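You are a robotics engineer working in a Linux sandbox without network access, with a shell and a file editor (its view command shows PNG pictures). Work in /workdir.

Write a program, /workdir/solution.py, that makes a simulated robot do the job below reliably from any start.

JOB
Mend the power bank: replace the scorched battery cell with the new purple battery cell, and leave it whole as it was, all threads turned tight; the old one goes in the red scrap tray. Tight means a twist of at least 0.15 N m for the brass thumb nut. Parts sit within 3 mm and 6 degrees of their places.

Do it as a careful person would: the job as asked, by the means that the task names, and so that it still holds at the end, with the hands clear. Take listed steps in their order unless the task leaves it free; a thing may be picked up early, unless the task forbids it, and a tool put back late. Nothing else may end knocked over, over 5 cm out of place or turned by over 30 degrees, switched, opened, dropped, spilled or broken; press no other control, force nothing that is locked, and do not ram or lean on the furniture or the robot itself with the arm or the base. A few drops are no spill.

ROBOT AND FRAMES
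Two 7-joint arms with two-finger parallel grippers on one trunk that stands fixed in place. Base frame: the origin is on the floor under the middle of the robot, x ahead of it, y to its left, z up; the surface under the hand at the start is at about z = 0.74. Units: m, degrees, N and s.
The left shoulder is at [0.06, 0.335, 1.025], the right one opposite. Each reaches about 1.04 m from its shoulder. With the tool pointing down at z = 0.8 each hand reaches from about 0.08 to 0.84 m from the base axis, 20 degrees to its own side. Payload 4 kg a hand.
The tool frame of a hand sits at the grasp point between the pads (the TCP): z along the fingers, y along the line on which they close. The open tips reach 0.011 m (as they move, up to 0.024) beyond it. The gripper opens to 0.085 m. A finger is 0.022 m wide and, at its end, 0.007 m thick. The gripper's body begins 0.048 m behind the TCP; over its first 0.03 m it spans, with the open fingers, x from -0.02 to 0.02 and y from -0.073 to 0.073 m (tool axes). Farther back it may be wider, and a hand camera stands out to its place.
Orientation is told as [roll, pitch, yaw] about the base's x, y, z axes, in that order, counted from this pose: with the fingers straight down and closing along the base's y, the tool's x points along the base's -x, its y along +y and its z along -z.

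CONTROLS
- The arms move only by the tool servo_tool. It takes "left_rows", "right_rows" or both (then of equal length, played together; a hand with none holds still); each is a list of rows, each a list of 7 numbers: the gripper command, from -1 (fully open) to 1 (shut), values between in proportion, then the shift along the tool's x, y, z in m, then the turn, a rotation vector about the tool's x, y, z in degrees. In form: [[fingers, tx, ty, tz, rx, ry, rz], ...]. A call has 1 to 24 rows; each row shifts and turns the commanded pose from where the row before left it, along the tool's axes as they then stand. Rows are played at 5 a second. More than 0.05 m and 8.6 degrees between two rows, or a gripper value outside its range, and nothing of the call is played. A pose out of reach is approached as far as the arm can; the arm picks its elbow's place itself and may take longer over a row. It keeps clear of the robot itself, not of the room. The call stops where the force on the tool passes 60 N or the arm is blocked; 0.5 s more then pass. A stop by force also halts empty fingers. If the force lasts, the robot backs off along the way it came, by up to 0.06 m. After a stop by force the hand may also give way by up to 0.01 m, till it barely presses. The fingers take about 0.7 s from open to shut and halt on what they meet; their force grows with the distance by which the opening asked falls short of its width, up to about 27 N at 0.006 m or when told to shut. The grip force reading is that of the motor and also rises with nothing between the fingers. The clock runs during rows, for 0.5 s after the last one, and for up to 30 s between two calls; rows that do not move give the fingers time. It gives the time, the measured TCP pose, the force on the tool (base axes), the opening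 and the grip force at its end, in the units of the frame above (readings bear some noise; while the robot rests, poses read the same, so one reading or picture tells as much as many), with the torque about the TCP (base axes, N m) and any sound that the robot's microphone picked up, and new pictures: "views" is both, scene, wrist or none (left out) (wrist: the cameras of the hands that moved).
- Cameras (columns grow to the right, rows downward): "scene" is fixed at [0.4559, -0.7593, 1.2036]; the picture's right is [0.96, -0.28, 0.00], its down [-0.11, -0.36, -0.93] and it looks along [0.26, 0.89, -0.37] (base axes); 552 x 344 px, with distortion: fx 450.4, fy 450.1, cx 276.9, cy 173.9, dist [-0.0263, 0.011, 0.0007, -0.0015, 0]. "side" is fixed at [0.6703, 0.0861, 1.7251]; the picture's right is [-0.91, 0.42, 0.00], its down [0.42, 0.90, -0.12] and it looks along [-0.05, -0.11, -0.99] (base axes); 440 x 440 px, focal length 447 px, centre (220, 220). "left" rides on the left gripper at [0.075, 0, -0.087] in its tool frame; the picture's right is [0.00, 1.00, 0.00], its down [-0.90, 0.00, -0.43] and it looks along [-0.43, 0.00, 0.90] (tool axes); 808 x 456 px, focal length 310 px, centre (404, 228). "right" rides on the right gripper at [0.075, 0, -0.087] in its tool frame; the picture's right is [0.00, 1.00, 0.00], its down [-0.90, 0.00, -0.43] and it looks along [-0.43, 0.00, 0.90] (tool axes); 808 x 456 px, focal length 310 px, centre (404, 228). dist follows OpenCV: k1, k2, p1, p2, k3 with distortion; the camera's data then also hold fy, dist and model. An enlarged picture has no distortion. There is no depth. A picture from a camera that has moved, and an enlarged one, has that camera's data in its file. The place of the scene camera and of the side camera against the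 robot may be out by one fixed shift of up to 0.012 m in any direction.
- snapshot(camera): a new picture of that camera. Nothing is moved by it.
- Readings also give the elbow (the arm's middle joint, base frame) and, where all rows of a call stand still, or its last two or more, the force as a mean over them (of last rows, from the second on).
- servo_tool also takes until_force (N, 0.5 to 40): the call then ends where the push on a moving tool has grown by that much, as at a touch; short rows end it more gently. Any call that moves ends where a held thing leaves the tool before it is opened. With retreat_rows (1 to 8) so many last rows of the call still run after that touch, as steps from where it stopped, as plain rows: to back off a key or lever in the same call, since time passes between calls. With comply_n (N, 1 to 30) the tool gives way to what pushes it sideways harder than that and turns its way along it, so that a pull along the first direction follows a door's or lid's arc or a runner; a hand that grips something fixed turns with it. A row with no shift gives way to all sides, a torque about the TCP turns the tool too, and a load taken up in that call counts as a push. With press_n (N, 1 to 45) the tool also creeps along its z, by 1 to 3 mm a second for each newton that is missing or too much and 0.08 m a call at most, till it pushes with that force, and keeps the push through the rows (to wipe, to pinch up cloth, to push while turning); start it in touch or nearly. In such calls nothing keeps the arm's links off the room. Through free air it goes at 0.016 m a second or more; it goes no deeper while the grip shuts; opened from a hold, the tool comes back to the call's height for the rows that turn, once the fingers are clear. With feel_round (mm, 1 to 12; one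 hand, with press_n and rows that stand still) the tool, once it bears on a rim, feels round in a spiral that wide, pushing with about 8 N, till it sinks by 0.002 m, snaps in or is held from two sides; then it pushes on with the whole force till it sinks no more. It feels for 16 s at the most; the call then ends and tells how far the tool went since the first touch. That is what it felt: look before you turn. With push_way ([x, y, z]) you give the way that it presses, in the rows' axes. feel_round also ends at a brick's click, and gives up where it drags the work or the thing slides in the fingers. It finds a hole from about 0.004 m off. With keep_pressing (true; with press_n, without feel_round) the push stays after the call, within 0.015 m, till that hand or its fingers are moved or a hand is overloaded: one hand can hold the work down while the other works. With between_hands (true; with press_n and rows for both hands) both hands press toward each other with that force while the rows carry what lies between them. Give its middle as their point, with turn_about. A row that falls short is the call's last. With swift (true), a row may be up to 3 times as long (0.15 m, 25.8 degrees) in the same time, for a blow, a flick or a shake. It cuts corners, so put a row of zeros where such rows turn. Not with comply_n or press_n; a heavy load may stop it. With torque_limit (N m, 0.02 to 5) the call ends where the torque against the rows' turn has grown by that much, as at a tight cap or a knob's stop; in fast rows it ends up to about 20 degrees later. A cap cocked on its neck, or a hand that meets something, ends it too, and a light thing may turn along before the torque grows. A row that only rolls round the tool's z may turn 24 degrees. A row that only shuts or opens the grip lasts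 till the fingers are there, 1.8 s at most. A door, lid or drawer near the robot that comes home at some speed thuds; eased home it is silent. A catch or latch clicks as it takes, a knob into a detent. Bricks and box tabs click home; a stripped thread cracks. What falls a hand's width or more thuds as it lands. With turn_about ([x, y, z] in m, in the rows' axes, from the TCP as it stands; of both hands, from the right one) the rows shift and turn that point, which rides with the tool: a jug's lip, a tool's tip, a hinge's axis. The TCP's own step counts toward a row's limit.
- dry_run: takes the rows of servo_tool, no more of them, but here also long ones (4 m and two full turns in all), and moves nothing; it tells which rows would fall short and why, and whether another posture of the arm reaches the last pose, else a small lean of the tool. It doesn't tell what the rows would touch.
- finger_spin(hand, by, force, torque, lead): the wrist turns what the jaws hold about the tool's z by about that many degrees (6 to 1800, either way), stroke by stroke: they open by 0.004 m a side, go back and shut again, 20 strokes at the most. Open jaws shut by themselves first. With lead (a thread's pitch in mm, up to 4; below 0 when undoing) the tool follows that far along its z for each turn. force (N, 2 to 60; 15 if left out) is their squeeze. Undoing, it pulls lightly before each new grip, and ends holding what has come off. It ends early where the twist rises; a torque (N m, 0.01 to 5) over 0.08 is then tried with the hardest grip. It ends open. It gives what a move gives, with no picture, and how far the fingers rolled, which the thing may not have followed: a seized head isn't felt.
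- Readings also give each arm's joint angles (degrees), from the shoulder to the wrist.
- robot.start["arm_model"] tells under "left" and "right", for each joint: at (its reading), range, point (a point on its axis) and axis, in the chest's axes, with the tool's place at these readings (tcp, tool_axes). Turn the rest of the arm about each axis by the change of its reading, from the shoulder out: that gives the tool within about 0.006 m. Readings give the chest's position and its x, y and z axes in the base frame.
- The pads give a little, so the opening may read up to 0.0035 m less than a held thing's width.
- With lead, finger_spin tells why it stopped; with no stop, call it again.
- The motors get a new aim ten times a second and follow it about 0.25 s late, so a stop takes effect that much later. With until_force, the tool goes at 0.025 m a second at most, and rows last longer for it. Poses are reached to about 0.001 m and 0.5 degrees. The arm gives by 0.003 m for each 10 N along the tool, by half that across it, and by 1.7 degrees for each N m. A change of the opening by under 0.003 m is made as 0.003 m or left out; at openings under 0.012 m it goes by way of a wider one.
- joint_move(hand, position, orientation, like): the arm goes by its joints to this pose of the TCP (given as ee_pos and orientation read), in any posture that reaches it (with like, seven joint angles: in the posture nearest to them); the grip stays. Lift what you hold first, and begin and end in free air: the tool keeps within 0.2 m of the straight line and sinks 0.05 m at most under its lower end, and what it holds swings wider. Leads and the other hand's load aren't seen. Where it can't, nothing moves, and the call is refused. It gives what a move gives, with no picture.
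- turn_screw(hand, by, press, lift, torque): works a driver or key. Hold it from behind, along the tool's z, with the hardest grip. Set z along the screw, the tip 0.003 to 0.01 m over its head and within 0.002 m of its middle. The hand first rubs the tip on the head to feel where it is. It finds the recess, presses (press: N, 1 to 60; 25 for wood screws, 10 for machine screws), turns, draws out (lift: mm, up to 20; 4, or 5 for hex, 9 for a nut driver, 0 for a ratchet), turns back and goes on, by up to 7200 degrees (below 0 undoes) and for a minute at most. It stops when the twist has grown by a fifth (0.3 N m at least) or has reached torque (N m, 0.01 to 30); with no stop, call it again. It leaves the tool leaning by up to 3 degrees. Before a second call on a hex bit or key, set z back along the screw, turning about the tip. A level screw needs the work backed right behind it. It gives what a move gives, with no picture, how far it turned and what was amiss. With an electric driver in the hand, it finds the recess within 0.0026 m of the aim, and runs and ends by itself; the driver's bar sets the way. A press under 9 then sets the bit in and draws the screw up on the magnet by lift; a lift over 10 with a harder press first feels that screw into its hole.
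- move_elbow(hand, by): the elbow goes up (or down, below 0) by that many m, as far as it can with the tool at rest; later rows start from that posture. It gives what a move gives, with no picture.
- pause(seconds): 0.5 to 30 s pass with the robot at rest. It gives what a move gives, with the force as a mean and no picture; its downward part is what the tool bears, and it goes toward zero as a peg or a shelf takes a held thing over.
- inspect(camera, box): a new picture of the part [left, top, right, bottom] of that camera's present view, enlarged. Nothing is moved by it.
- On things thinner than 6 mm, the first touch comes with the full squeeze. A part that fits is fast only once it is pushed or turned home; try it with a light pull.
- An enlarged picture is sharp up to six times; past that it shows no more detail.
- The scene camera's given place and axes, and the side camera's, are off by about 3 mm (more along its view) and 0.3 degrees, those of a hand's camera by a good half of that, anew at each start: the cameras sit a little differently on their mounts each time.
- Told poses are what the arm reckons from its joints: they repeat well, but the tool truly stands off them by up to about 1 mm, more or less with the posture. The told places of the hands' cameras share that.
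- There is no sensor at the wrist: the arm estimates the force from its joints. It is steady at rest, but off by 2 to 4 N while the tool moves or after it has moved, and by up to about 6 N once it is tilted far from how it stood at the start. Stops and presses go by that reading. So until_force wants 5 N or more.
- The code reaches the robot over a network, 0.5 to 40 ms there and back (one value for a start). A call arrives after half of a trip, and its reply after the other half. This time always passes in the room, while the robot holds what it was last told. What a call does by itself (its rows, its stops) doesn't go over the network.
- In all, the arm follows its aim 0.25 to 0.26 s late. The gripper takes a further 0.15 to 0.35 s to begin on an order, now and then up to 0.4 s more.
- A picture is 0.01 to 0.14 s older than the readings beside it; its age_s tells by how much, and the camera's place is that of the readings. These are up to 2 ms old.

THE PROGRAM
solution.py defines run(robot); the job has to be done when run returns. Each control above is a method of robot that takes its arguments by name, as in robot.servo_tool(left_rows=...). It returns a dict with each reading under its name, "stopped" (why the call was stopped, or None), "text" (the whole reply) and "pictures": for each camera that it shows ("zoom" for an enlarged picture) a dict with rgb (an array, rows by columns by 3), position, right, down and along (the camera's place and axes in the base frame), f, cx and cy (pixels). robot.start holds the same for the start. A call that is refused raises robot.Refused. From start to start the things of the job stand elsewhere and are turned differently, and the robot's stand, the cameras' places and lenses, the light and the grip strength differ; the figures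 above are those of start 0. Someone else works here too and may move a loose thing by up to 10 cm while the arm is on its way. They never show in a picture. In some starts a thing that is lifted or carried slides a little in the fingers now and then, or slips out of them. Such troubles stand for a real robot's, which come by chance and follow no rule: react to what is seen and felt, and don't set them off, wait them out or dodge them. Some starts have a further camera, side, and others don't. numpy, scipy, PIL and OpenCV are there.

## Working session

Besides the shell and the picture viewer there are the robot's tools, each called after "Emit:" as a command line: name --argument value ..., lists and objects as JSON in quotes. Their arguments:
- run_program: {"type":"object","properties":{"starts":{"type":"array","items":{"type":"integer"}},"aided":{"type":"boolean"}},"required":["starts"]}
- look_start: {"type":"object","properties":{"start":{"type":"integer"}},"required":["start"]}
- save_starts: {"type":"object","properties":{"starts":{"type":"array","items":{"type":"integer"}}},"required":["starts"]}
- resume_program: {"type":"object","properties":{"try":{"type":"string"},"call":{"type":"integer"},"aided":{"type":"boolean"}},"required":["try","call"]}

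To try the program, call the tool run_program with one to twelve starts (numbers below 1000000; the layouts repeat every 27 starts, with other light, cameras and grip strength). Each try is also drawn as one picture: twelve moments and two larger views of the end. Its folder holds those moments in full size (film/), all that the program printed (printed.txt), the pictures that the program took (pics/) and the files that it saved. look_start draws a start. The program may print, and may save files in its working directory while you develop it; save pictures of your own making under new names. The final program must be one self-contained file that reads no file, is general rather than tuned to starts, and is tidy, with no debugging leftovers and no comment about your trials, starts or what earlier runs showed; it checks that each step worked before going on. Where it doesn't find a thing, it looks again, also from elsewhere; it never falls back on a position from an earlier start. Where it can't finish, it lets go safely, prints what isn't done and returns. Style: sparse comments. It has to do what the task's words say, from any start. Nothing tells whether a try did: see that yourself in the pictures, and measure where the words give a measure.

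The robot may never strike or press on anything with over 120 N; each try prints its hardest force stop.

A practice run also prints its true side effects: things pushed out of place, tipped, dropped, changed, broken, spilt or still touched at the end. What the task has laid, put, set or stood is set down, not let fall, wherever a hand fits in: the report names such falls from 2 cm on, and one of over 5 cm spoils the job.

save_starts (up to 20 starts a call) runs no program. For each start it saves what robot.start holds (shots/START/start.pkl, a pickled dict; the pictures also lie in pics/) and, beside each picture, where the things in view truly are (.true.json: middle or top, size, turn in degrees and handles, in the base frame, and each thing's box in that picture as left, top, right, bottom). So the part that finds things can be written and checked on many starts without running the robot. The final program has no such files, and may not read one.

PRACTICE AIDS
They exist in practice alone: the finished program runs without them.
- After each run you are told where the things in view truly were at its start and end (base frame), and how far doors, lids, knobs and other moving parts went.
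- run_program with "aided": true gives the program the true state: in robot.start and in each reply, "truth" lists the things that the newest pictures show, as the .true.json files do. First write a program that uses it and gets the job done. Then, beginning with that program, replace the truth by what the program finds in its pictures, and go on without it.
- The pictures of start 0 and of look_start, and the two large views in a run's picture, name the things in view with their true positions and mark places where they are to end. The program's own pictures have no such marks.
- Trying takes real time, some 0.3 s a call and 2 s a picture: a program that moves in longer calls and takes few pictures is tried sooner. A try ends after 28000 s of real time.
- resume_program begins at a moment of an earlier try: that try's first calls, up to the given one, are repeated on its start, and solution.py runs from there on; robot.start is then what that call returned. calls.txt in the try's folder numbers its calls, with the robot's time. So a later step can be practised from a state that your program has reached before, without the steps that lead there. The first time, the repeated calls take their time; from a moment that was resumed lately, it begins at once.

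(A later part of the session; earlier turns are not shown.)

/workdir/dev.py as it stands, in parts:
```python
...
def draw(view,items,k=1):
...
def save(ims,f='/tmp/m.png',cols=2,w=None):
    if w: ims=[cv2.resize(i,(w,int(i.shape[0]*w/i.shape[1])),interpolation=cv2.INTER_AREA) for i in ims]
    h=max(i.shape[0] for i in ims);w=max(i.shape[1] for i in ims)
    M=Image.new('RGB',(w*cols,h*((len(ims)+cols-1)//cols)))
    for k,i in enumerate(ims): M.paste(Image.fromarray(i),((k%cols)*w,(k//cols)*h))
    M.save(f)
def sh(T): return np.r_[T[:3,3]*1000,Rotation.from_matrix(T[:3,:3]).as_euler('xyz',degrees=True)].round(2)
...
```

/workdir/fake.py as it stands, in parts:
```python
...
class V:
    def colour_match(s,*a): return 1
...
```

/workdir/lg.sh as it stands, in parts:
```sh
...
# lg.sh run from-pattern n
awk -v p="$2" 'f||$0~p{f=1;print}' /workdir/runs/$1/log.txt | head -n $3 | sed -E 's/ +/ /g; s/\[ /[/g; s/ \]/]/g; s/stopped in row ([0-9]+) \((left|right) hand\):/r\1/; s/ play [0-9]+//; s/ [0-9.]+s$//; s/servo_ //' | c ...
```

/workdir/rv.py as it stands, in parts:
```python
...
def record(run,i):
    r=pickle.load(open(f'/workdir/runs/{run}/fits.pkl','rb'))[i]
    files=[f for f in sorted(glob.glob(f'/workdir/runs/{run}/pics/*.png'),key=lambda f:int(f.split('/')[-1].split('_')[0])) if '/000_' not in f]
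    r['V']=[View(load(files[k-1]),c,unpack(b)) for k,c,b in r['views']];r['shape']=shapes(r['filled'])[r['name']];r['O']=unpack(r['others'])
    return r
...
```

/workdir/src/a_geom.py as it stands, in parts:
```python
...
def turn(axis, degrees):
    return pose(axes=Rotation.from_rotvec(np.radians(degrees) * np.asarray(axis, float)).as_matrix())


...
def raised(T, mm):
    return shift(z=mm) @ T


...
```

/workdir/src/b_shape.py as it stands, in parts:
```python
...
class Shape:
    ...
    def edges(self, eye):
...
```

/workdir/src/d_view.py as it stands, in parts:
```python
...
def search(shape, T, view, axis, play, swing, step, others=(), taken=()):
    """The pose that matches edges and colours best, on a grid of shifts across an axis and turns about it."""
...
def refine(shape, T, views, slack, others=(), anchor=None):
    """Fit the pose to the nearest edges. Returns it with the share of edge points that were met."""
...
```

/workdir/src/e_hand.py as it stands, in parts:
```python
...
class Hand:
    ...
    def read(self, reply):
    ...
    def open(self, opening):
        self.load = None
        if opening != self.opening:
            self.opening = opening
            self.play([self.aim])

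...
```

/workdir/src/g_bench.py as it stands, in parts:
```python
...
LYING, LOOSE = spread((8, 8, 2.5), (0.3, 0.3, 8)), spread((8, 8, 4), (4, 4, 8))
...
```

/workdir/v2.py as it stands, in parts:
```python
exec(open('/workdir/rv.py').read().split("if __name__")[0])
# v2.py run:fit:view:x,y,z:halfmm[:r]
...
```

View /tmp/m.png

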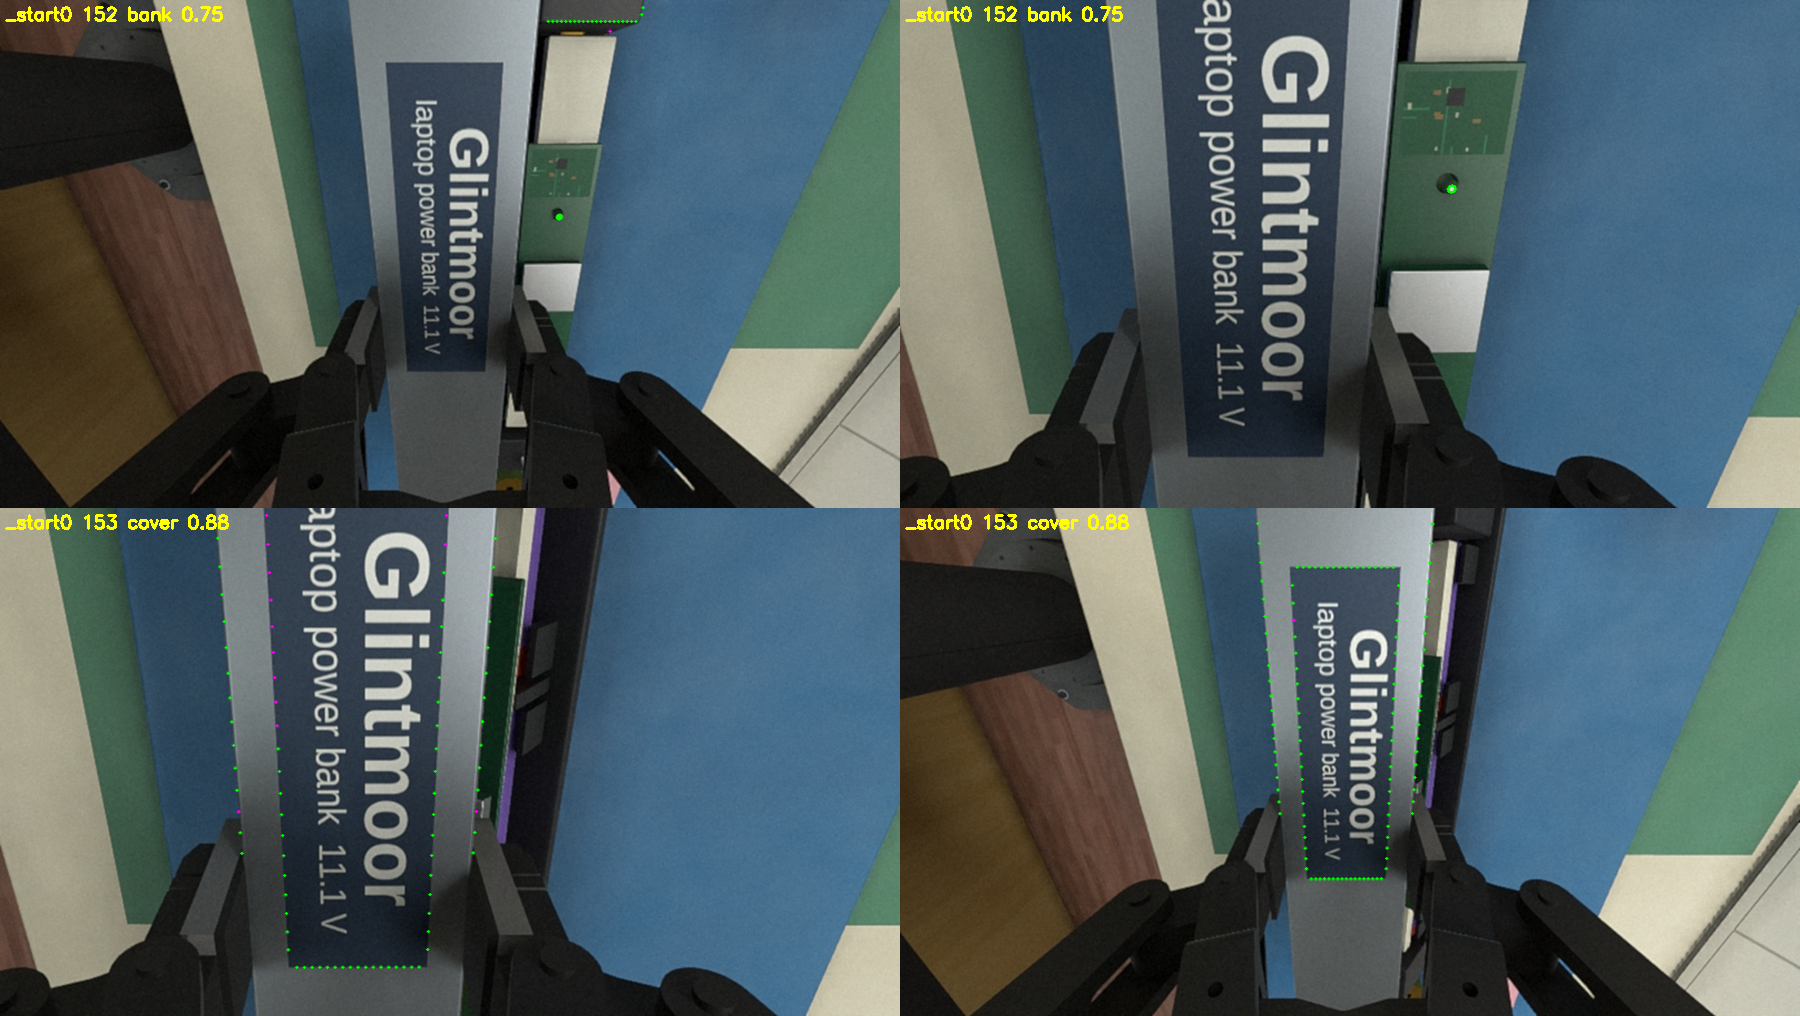

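```bash
cd /workdir && f() { sed -E 's/ +/ /g; s/\[ /[/g; s/ \]/]/g; s/ [0-9.]+s$//; s/servo_ //; s/moved \[[^]]*\]//; s/nominal \[[^]]*\]//; s/stopped in row ([0-9]+) \((left|right) hand\):/r\1/' | cut -c1-${1:-200}; }; awk '/^\[ 41[6-9]/{f=1} f' runs/017_start13/log.txt | head -24 | f 330; echo; grep -E 'finger' runs/017_start13/log.txt | f 260;  awk '/>> load_cell/{f=1} f' runs/017_start0/log.txt | grep -vE ' [RL] servo_ [0-9]+  \[.*q7 [-0-9.]+ +$|fit#.* (cover|retainer|board|nut|tray|cradle|scorched)|choose_grip|>> lower' | head -64 | f 190
```

```text
[416 795.8] R 3 [654.5 -10.5 839.3] [-0.3, 0.0, 179.8] F [-1.2, -0.1, -0.4] gap 35.7 q7 -19.7 
[417 796.7] R 2 [656.2 -10.2 841.5] [-0.3, 0.1, 179.3] F [-0.5, -0.9, 1.3] gap 35.7 q7 -20.3 
[418 797.6] R 2 [656.3 -10.1 841.7] [-0.3, 0.1, 179.3] F [-0.4, -1.0, 1.3] gap 35.7 q7 -20.3 
[419 798.5] R 2 [655.4 -9.6 840.7] [-0.3, 0.1, 179.3] F [-2.1, 0.3, 2.4] gap 35.7 q7 -20.3 
[420 800.8] R 9 {'until_force': 6} [655.3 -10.3 815.3] [-0.3, 0.1, 179.3] F [-1.6, -0.9, -0.4] gap 35.7 q7 -19.9 
[421 802.1] R 1 [655.3 -10.1 816.6] [-0.3, 0.1, 179.3] F [-0.8, -0.6, 0.4] gap 24.8 q7 -19.9 
[422 804.8] R 9 [655.9 -9.4 816.1] [-0.3, -0.2, 49.9] F [0.4, 2.0, 0.3] gap 24.8 q7 -137.4 
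[423 805.7] R 1 [655.5 -10.4 816.] [-0.3, -0.2, 49.9] F [-1.3, -1.7, 0.0] gap 35.7 q7 -137.2 
[424 810.9] R 19 [655.6 -10.5 816.3] [0.2, -0.1, -9.7] F [-1.3, -0.2, -0.4] gap 35.7 q7 124.7 
[425 812.2] R 1 [655.8 -11. 816.1] [0.1, -0.1, -10.2] F [0.0, -1.6, 0.3] gap 24.8 q7 124.2 
[426 814.8] R 19 [655.6 -11. 815.9] [0.0, 0.0, -93.9] F [-0.8, -1.0, 0.8] gap 24.8 q7 57.9 r6 the torque grew by the amount asked; the commanded pose is now the measured one 
[427 815.9] R 1 [655.6 -10.9 815.9] [0.0, 0.0, -93.8] F [-1.0, 0.3, 1.8] gap 35.7 q7 57.9 
[428 817.5] R 5 [655.4 -10.9 815.9] [-0.3, -0.1, -160.2] F [-2.4, 0.6, 0.2] gap 36.0 q7 0.5 
[429 818.9] R 1 [655. -10.7 815.7] [-0.1, 0.0, -160.1] F [-2.2, 1.2, 0.0] gap 24.5 q7 0.5 
[430 881.2] R finger 0 {'by': 1080} [655.8 -10.6 813.5] [0.2, -0.5, 30.0] F [-0.8, 0.4, -0.4] gap 37.5 q7 -165.2 890.0 
[431 954.2] R finger 0 {'by': 1080} [654.7 -10.4 811.6] [-0.5, -0.4, 40.0] F [-1.2, -0.9, 0.5] gap 37.2 q7 -157.0 890.0 
[432 980.0] R finger 0 {'by': 1080} [655.7 -10.2 810.8] [-0.1, 0.4, 113.3] F [-1.6, 0.0, 0.5] gap 36.9 q7 -89.3 the twist at the wrist rose to the torque asked for 143.0 
[433 981.3] R 4 [655.4 -10.7 860.8] [-0.1, 0.4, 113.3] F [-1.0, -0.9, 0.7] gap 36.9 q7 -89.8 
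[433 981.3] >> off_seat nut right
[435 981.3] fit#116 nut pic [73, 72] play 6 score 0.95 [655.43 -9.71 783.6 -0.06 -0.01 -4.97]  ERR [-0.6 0.3 0.1] yaw 30.0 tilt 0
[435 981.3] fit#117 cover pic [72, 73] play 9 score 0.95 [654.74 112.65 747.31 0.05 -0.02 0.4]  ERR [-1.3 1.6 -1.2] yaw 0.4 tilt 0
[435 981.3] -> off_seat 1.94
[436 982.8] L 1 [655.6 196.6 786.5] [-0.1, -5.0, -89.7] F [0.6, -0.3, 1.4] gap 50.5 q7 -86.9 
[437 984.1] L 4 [655.2 196.7 837.] [0.0, -5.0, -89.7] F [1.8, 1.0, -0.2] gap 50.5 q7 -88.2 

[77 236.8] R finger 0 {'by': -720} [654.1 -11.7 815.7] [0.3, -0.1, -0.1] F [-0.3, 0.2, -0.2] gap 24.8 q7 151.9 it has come off its thread and is still held -340.0 
[139 377.0] L finger 0 {'by': -720} [654.9 230.8 816.6] [0.1, -0.2, -0.4] F [-1.2, 0.3, 0.0] gap 24.8 q7 -169.3 it has come off its thread and is still held -200.0 
[430 881.2] R finger 0 {'by': 1080} [655.8 -10.6 813.5] [0.2, -0.5, 30.0] F [-0.8, 0.4, -0.4] gap 37.5 q7 -165.2 890.0 
[431 954.2] R finger 0 {'by': 1080} [654.7 -10.4 811.6] [-0.5, -0.4, 40.0] F [-1.2, -0.9, 0.5] gap 37.2 q7 -157.0 890.0 
[432 980.0] R finger 0 {'by': 1080} [655.7 -10.2 810.8] [-0.1, 0.4, 113.3] F [-1.6, 0.0, 0.5] gap 36.9 q7 -89.3 the twist at the wrist rose to the torque asked for 143.0 
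[482 1107.3] L finger 0 {'by': 1080} [655.2 232.2 814.6] [0.2, -0.6, -20.2] F [-0.3, -1.3, -0.6] gap 38.1 q7 165.9 900.0 
[483 1179.9] L finger 0 {'by': 1080} [655.3 232.5 813.] [-0.8, -0.5, -10.3] F [1.6, -0.6, 1.0] gap 38.1 q7 157.9 890.0 
[484 1241.5] L finger 0 {'by': 1080} [655.3 232.2 812.4] [0.1, 1.3, 145.9] F [0.6, -0.8, 1.5] gap 38.1 q7 22.3 the twist at the wrist rose to the torque asked for 373.0 
[220 524.3] >> load_cell
[220 524.3] grip -34.3 right [-0. -4.83 18.97 180. -24. 90.] 28
[220 524.3] >> close_on new cell
[220 524.3] grip 7.1 right [-5.28 -5.02 22.85 166.36 -17.52 94.18] 28
[224 532.1] fit#51 new cell pic [31] play 9 score 0.52 [851.69 -231.91 743.84 -1.49 -0.29 -34.93]  ERR [0.7 -1.9 -5.2] yaw 0.1 tilt 80
[226 536.6] R 8 {'until_force': 6} [844.8 -232.4 769.5] [13.3, 15.9, -120.9] F [-2.3, 0.3, 2.1] gap 29.2 q7 52.8 r8 TOUCH 
[227 538.9] >> park right
[227 538.9] >> set_down right
[230 546.3] R 10 {'until_force': 6} [773.7 -179.7 775.1] [0.0, 18.0, -89.8] F [-0.5, -0.4, 1.4] gap 18.4 q7 85.5 r10 TOUCH 
[230 546.3] -> lower -2.65
[233 548.7] fit#52 new cell pic [32] play 9 score 0.70 [773.76 -172.53 755.91 0.45 0. 0.11]  ERR [-0.2 0.5 1.9] yaw 0.1 tilt 94
[233 548.7] >> close_on new cell
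[233 548.7] grip 3.3 right [-0. -2.27 18.62 -180. 12. -90.] 28
[236 555.3] fit#53 new cell pic [33] play 9 score 0.95 [773.74 -172.19 755.24 -0.12 0. 0.03]  ERR [-0.3 0.8 1.2] yaw 0.0 tilt 94
[241 561.7] R 9 {'until_force': 6} [773.5 -174.1 773.1] [-0.2, -12.0, 90.3] F [-0.9, 0.4, 0.8] gap 28.4 q7 -94.0 
[242 563.0] >> bring_home right
[242 563.0] >> line_up right
[246 566.9] fit#54 new cell pic [35, 34] play 7 score 0.87 [617.51 -40.58 792.21 -0.2 -0.29 0.26]  ERR [0.5 0.4 1.2] yaw 0.3 tilt 94
[246 566.9] fit#55 bank pic [34, 35] play 9 score 0.28 [653.72 -39.49 744.74 -0.01 0.01 3.97]  ERR [-0.3 1.5 -0.8] yaw 4.0 tilt 0
[246 566.9] !! line_up the bank is not where it was
[246 566.9] !! bring_home the bank is not where it was
[246 566.9] !! load_cell the bank is not where it was
[246 566.9] >> recover
[246 566.9] >> park right
[246 566.9] >> set_down right
[248 573.3] R 10 {'until_force': 6} [775. -184.9 774.2] [-0.3, -11.7, 90.2] F [0.4, 0.9, 1.6] gap 18.4 q7 -93.2 r10 TOUCH 
[248 573.3] -> lower 1.28
[251 575.5] fit#56 new cell pic [36] play 9 score 0.84 [774.97 -182.88 755.42 -0.39 0. 0.08]  ERR [-0. 0.1 1.4] yaw 0.1 tilt 92
[251 575.5] >> review
[254 580.6] fit#57 bank pic [37] play 9 score 0.66 [653.65 -39.88 745.82 0.16 0.1 0.49]  ERR [-0.3 1.1 0.3] yaw 0.5 tilt 0
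[254 580.6] fit#66 new cell pic [37] play 9 score 0.72 [774.42 -181.74 755.73 0.42 0. 0.12]  ERR [-0.6 1.3 1.7] yaw 0.1 tilt 92
[254 580.6] >> load_cell
[254 580.6] grip 3.5 right [-0. -2.27 18.62 -180. 12. -90.] 28
[254 580.6] >> close_on new cell
[254 580.6] grip 3.5 right [-0. -2.27 18.62 -180. 12. -90.] 28
[257 587.3] fit#67 new cell pic [38] play 9 score 0.84 [775.26 -183.06 755.66 -0.38 -0. 0.1]  ERR [0.3 -0.1 1.7] yaw 0.1 tilt 92
[260 591.5] R 9 {'until_force': 6} [775.4 -187.2 784.5] [0.0, -11.8, 90.1] F [-0.9, 0.4, 1.2] gap 28.4 q7 -93.3 r7 TOUCH 
[260 591.5] !! close_on something is in the fingers' way at the new cell
[260 591.5] !! load_cell something is in the fingers' way at the new cell
[260 591.5] >> recover
[261 592.9] >> review
[264 597.7] fit#68 bank pic [39] play 9 score 0.66 [653.48 -39.95 745.96 0.16 0.02 0.49]  ERR [-0.5 1. 0.5] yaw 0.5 tilt 0
[264 597.7] fit#77 new cell pic [39] play 9 score 0.00 [775.74 -176.38 757.78 0.46 -0. 0.44]  ERR [10.7 -22.4 3.8] yaw 0.4 tilt 76
[264 597.7] >> find new cell
[266 601.8] fit#78 new cell pic [40] play 270 score 0.79 [764.5 -152.75 752.74 0. 0. 1.22]  ERR [-0.5 1.2 -1.3] yaw 1.2 tilt 76
[266 601.8] fit#79 new cell pic [40] play 20 score 0.77 [764.45 -152.68 752.08 0.01 0. 1.23]  ERR [-0.6 1.3 -1.9] yaw 1.2 tilt 76
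[267 601.8] fit#80 new cell pic [41] play 9 score 0.74 [764.21 -153.31 755.03 0.12 0.93 0.36]  ERR [-0.8 0.7 1.] yaw 0.4 tilt 76
[267 601.8] >> load_cell
[267 601.8] grip -4.7 right [-0. -1.13 18.67 -180. 6. -90.] 28
[267 601.8] >> close_on new cell
[267 601.8] grip 7.1 right [-0.88 0. 12.1 180. -12. -0.] 76
[270 610.3] fit#81 new cell pic [42] play 9 score 0.77 [764.36 -153.88 754.71 0.38 0.03 0.39]  ERR [-0.6 0.1 0.7] yaw 0.4 tilt 76
[273 614.9] R 9 {'until_force': 6} [763.1 -153.9 766.3] [-0.2, 11.8, -179.7] F [0.0, 0.2, -0.9] gap 76.0 q7 -17.7 
[274 616.5] >> park right
[274 616.5] >> set_down right
[275 618.4] R 4 [763.6 -154. 802.2] [-0.3, 11.8, -179.7] F [0.3, 0.5, -0.8] gap 53.6 q7 -17.4 r4 the held thing left the tool; the commanded pose is now the measured one 
[275 618.4] !! set_down the new cell slipped from the fingers
[275 618.4] !! park the new cell slipped from the fingers
[275 618.4] !! load_cell the new cell slipped from the fingers
[275 618.4] >> recover
[277 621.0] >> review
[280 624.1] >> find new cell
[282 626.0] fit#82 new cell pic [44] play 270 score 0.75 [763.96 -153.76 754.17 0.03 0. -0.67]  ERR [-0. 1.2 0.2] yaw 0.3 tilt 62
[282 626.0] fit#83 new cell pic [44] play 20 score 0.73 [763.96 -153.75 754.15 0.05 0. -0.68]  ERR [-0. 1.2 0.2] yaw 0.3 tilt 62
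```

```bash
cd /workdir && cat > /tmp/t.py <<'EOF'
import sys;sys.argv=sys.argv[:1];__name__='x'
exec(open('/workdir/rv.py').read())
r=record('017_start0',55)
print(sh(r['T0']))
for dz in (0,1,2):
  for v in r['V']:
    T=search(r['shape'],raised(r['T0'],dz),v,Z,9,4,.9,r['O']);print(dz,sh(T),refine(r['shape'],T,r['V'],LYING,r['O'])[1])
T,s=refine(r['shape'],r['T0'],r['V'],LYING,r['O']);print(sh(T),s)
for yaw in(0,2,4):
    p,n,l=r['V'][0].edges(r['shape'],r['T0']@turn(Z,yaw),r['O']);print(len(p),l.sum())
r2=record('017_start0',97);ims=[]
for v in r['V']: v.blockers+=r['O'];ims.append(draw(v,[(r['shape'],T)],900/808))
for v in r2['V']: ims.append(draw(v,[(r2['shape'],r2['T'])],900/808));print(v.colour_match(r2['shape'],r2['T']))
save(ims)
EOF
python /tmp/t.py
```

```text
[653.47 -40.47 745.     0.     0.     0.02]
0 [653.47 -39.57 745.     0.     0.     4.02] 0.28095238095238095
0 [654.37 -39.57 745.     0.     0.     0.46] 0.7647058823529411
1 [652.57 -40.47 746.     0.     0.     4.02] 0.3448275862068966
1 [654.37 -40.47 746.     0.     0.     0.02] 0.7647058823529411
2 [652.57 -40.47 747.     0.     0.     4.02] 0.26344086021505375
2 [653.47 -41.37 747.     0.     0.     0.02] 0.7598039215686274
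[654.18 -40.48 746.02  -0.09  -0.11   0.34] 0.7745098039215687
293 179
304 189
304 186
0.5
0.5
```

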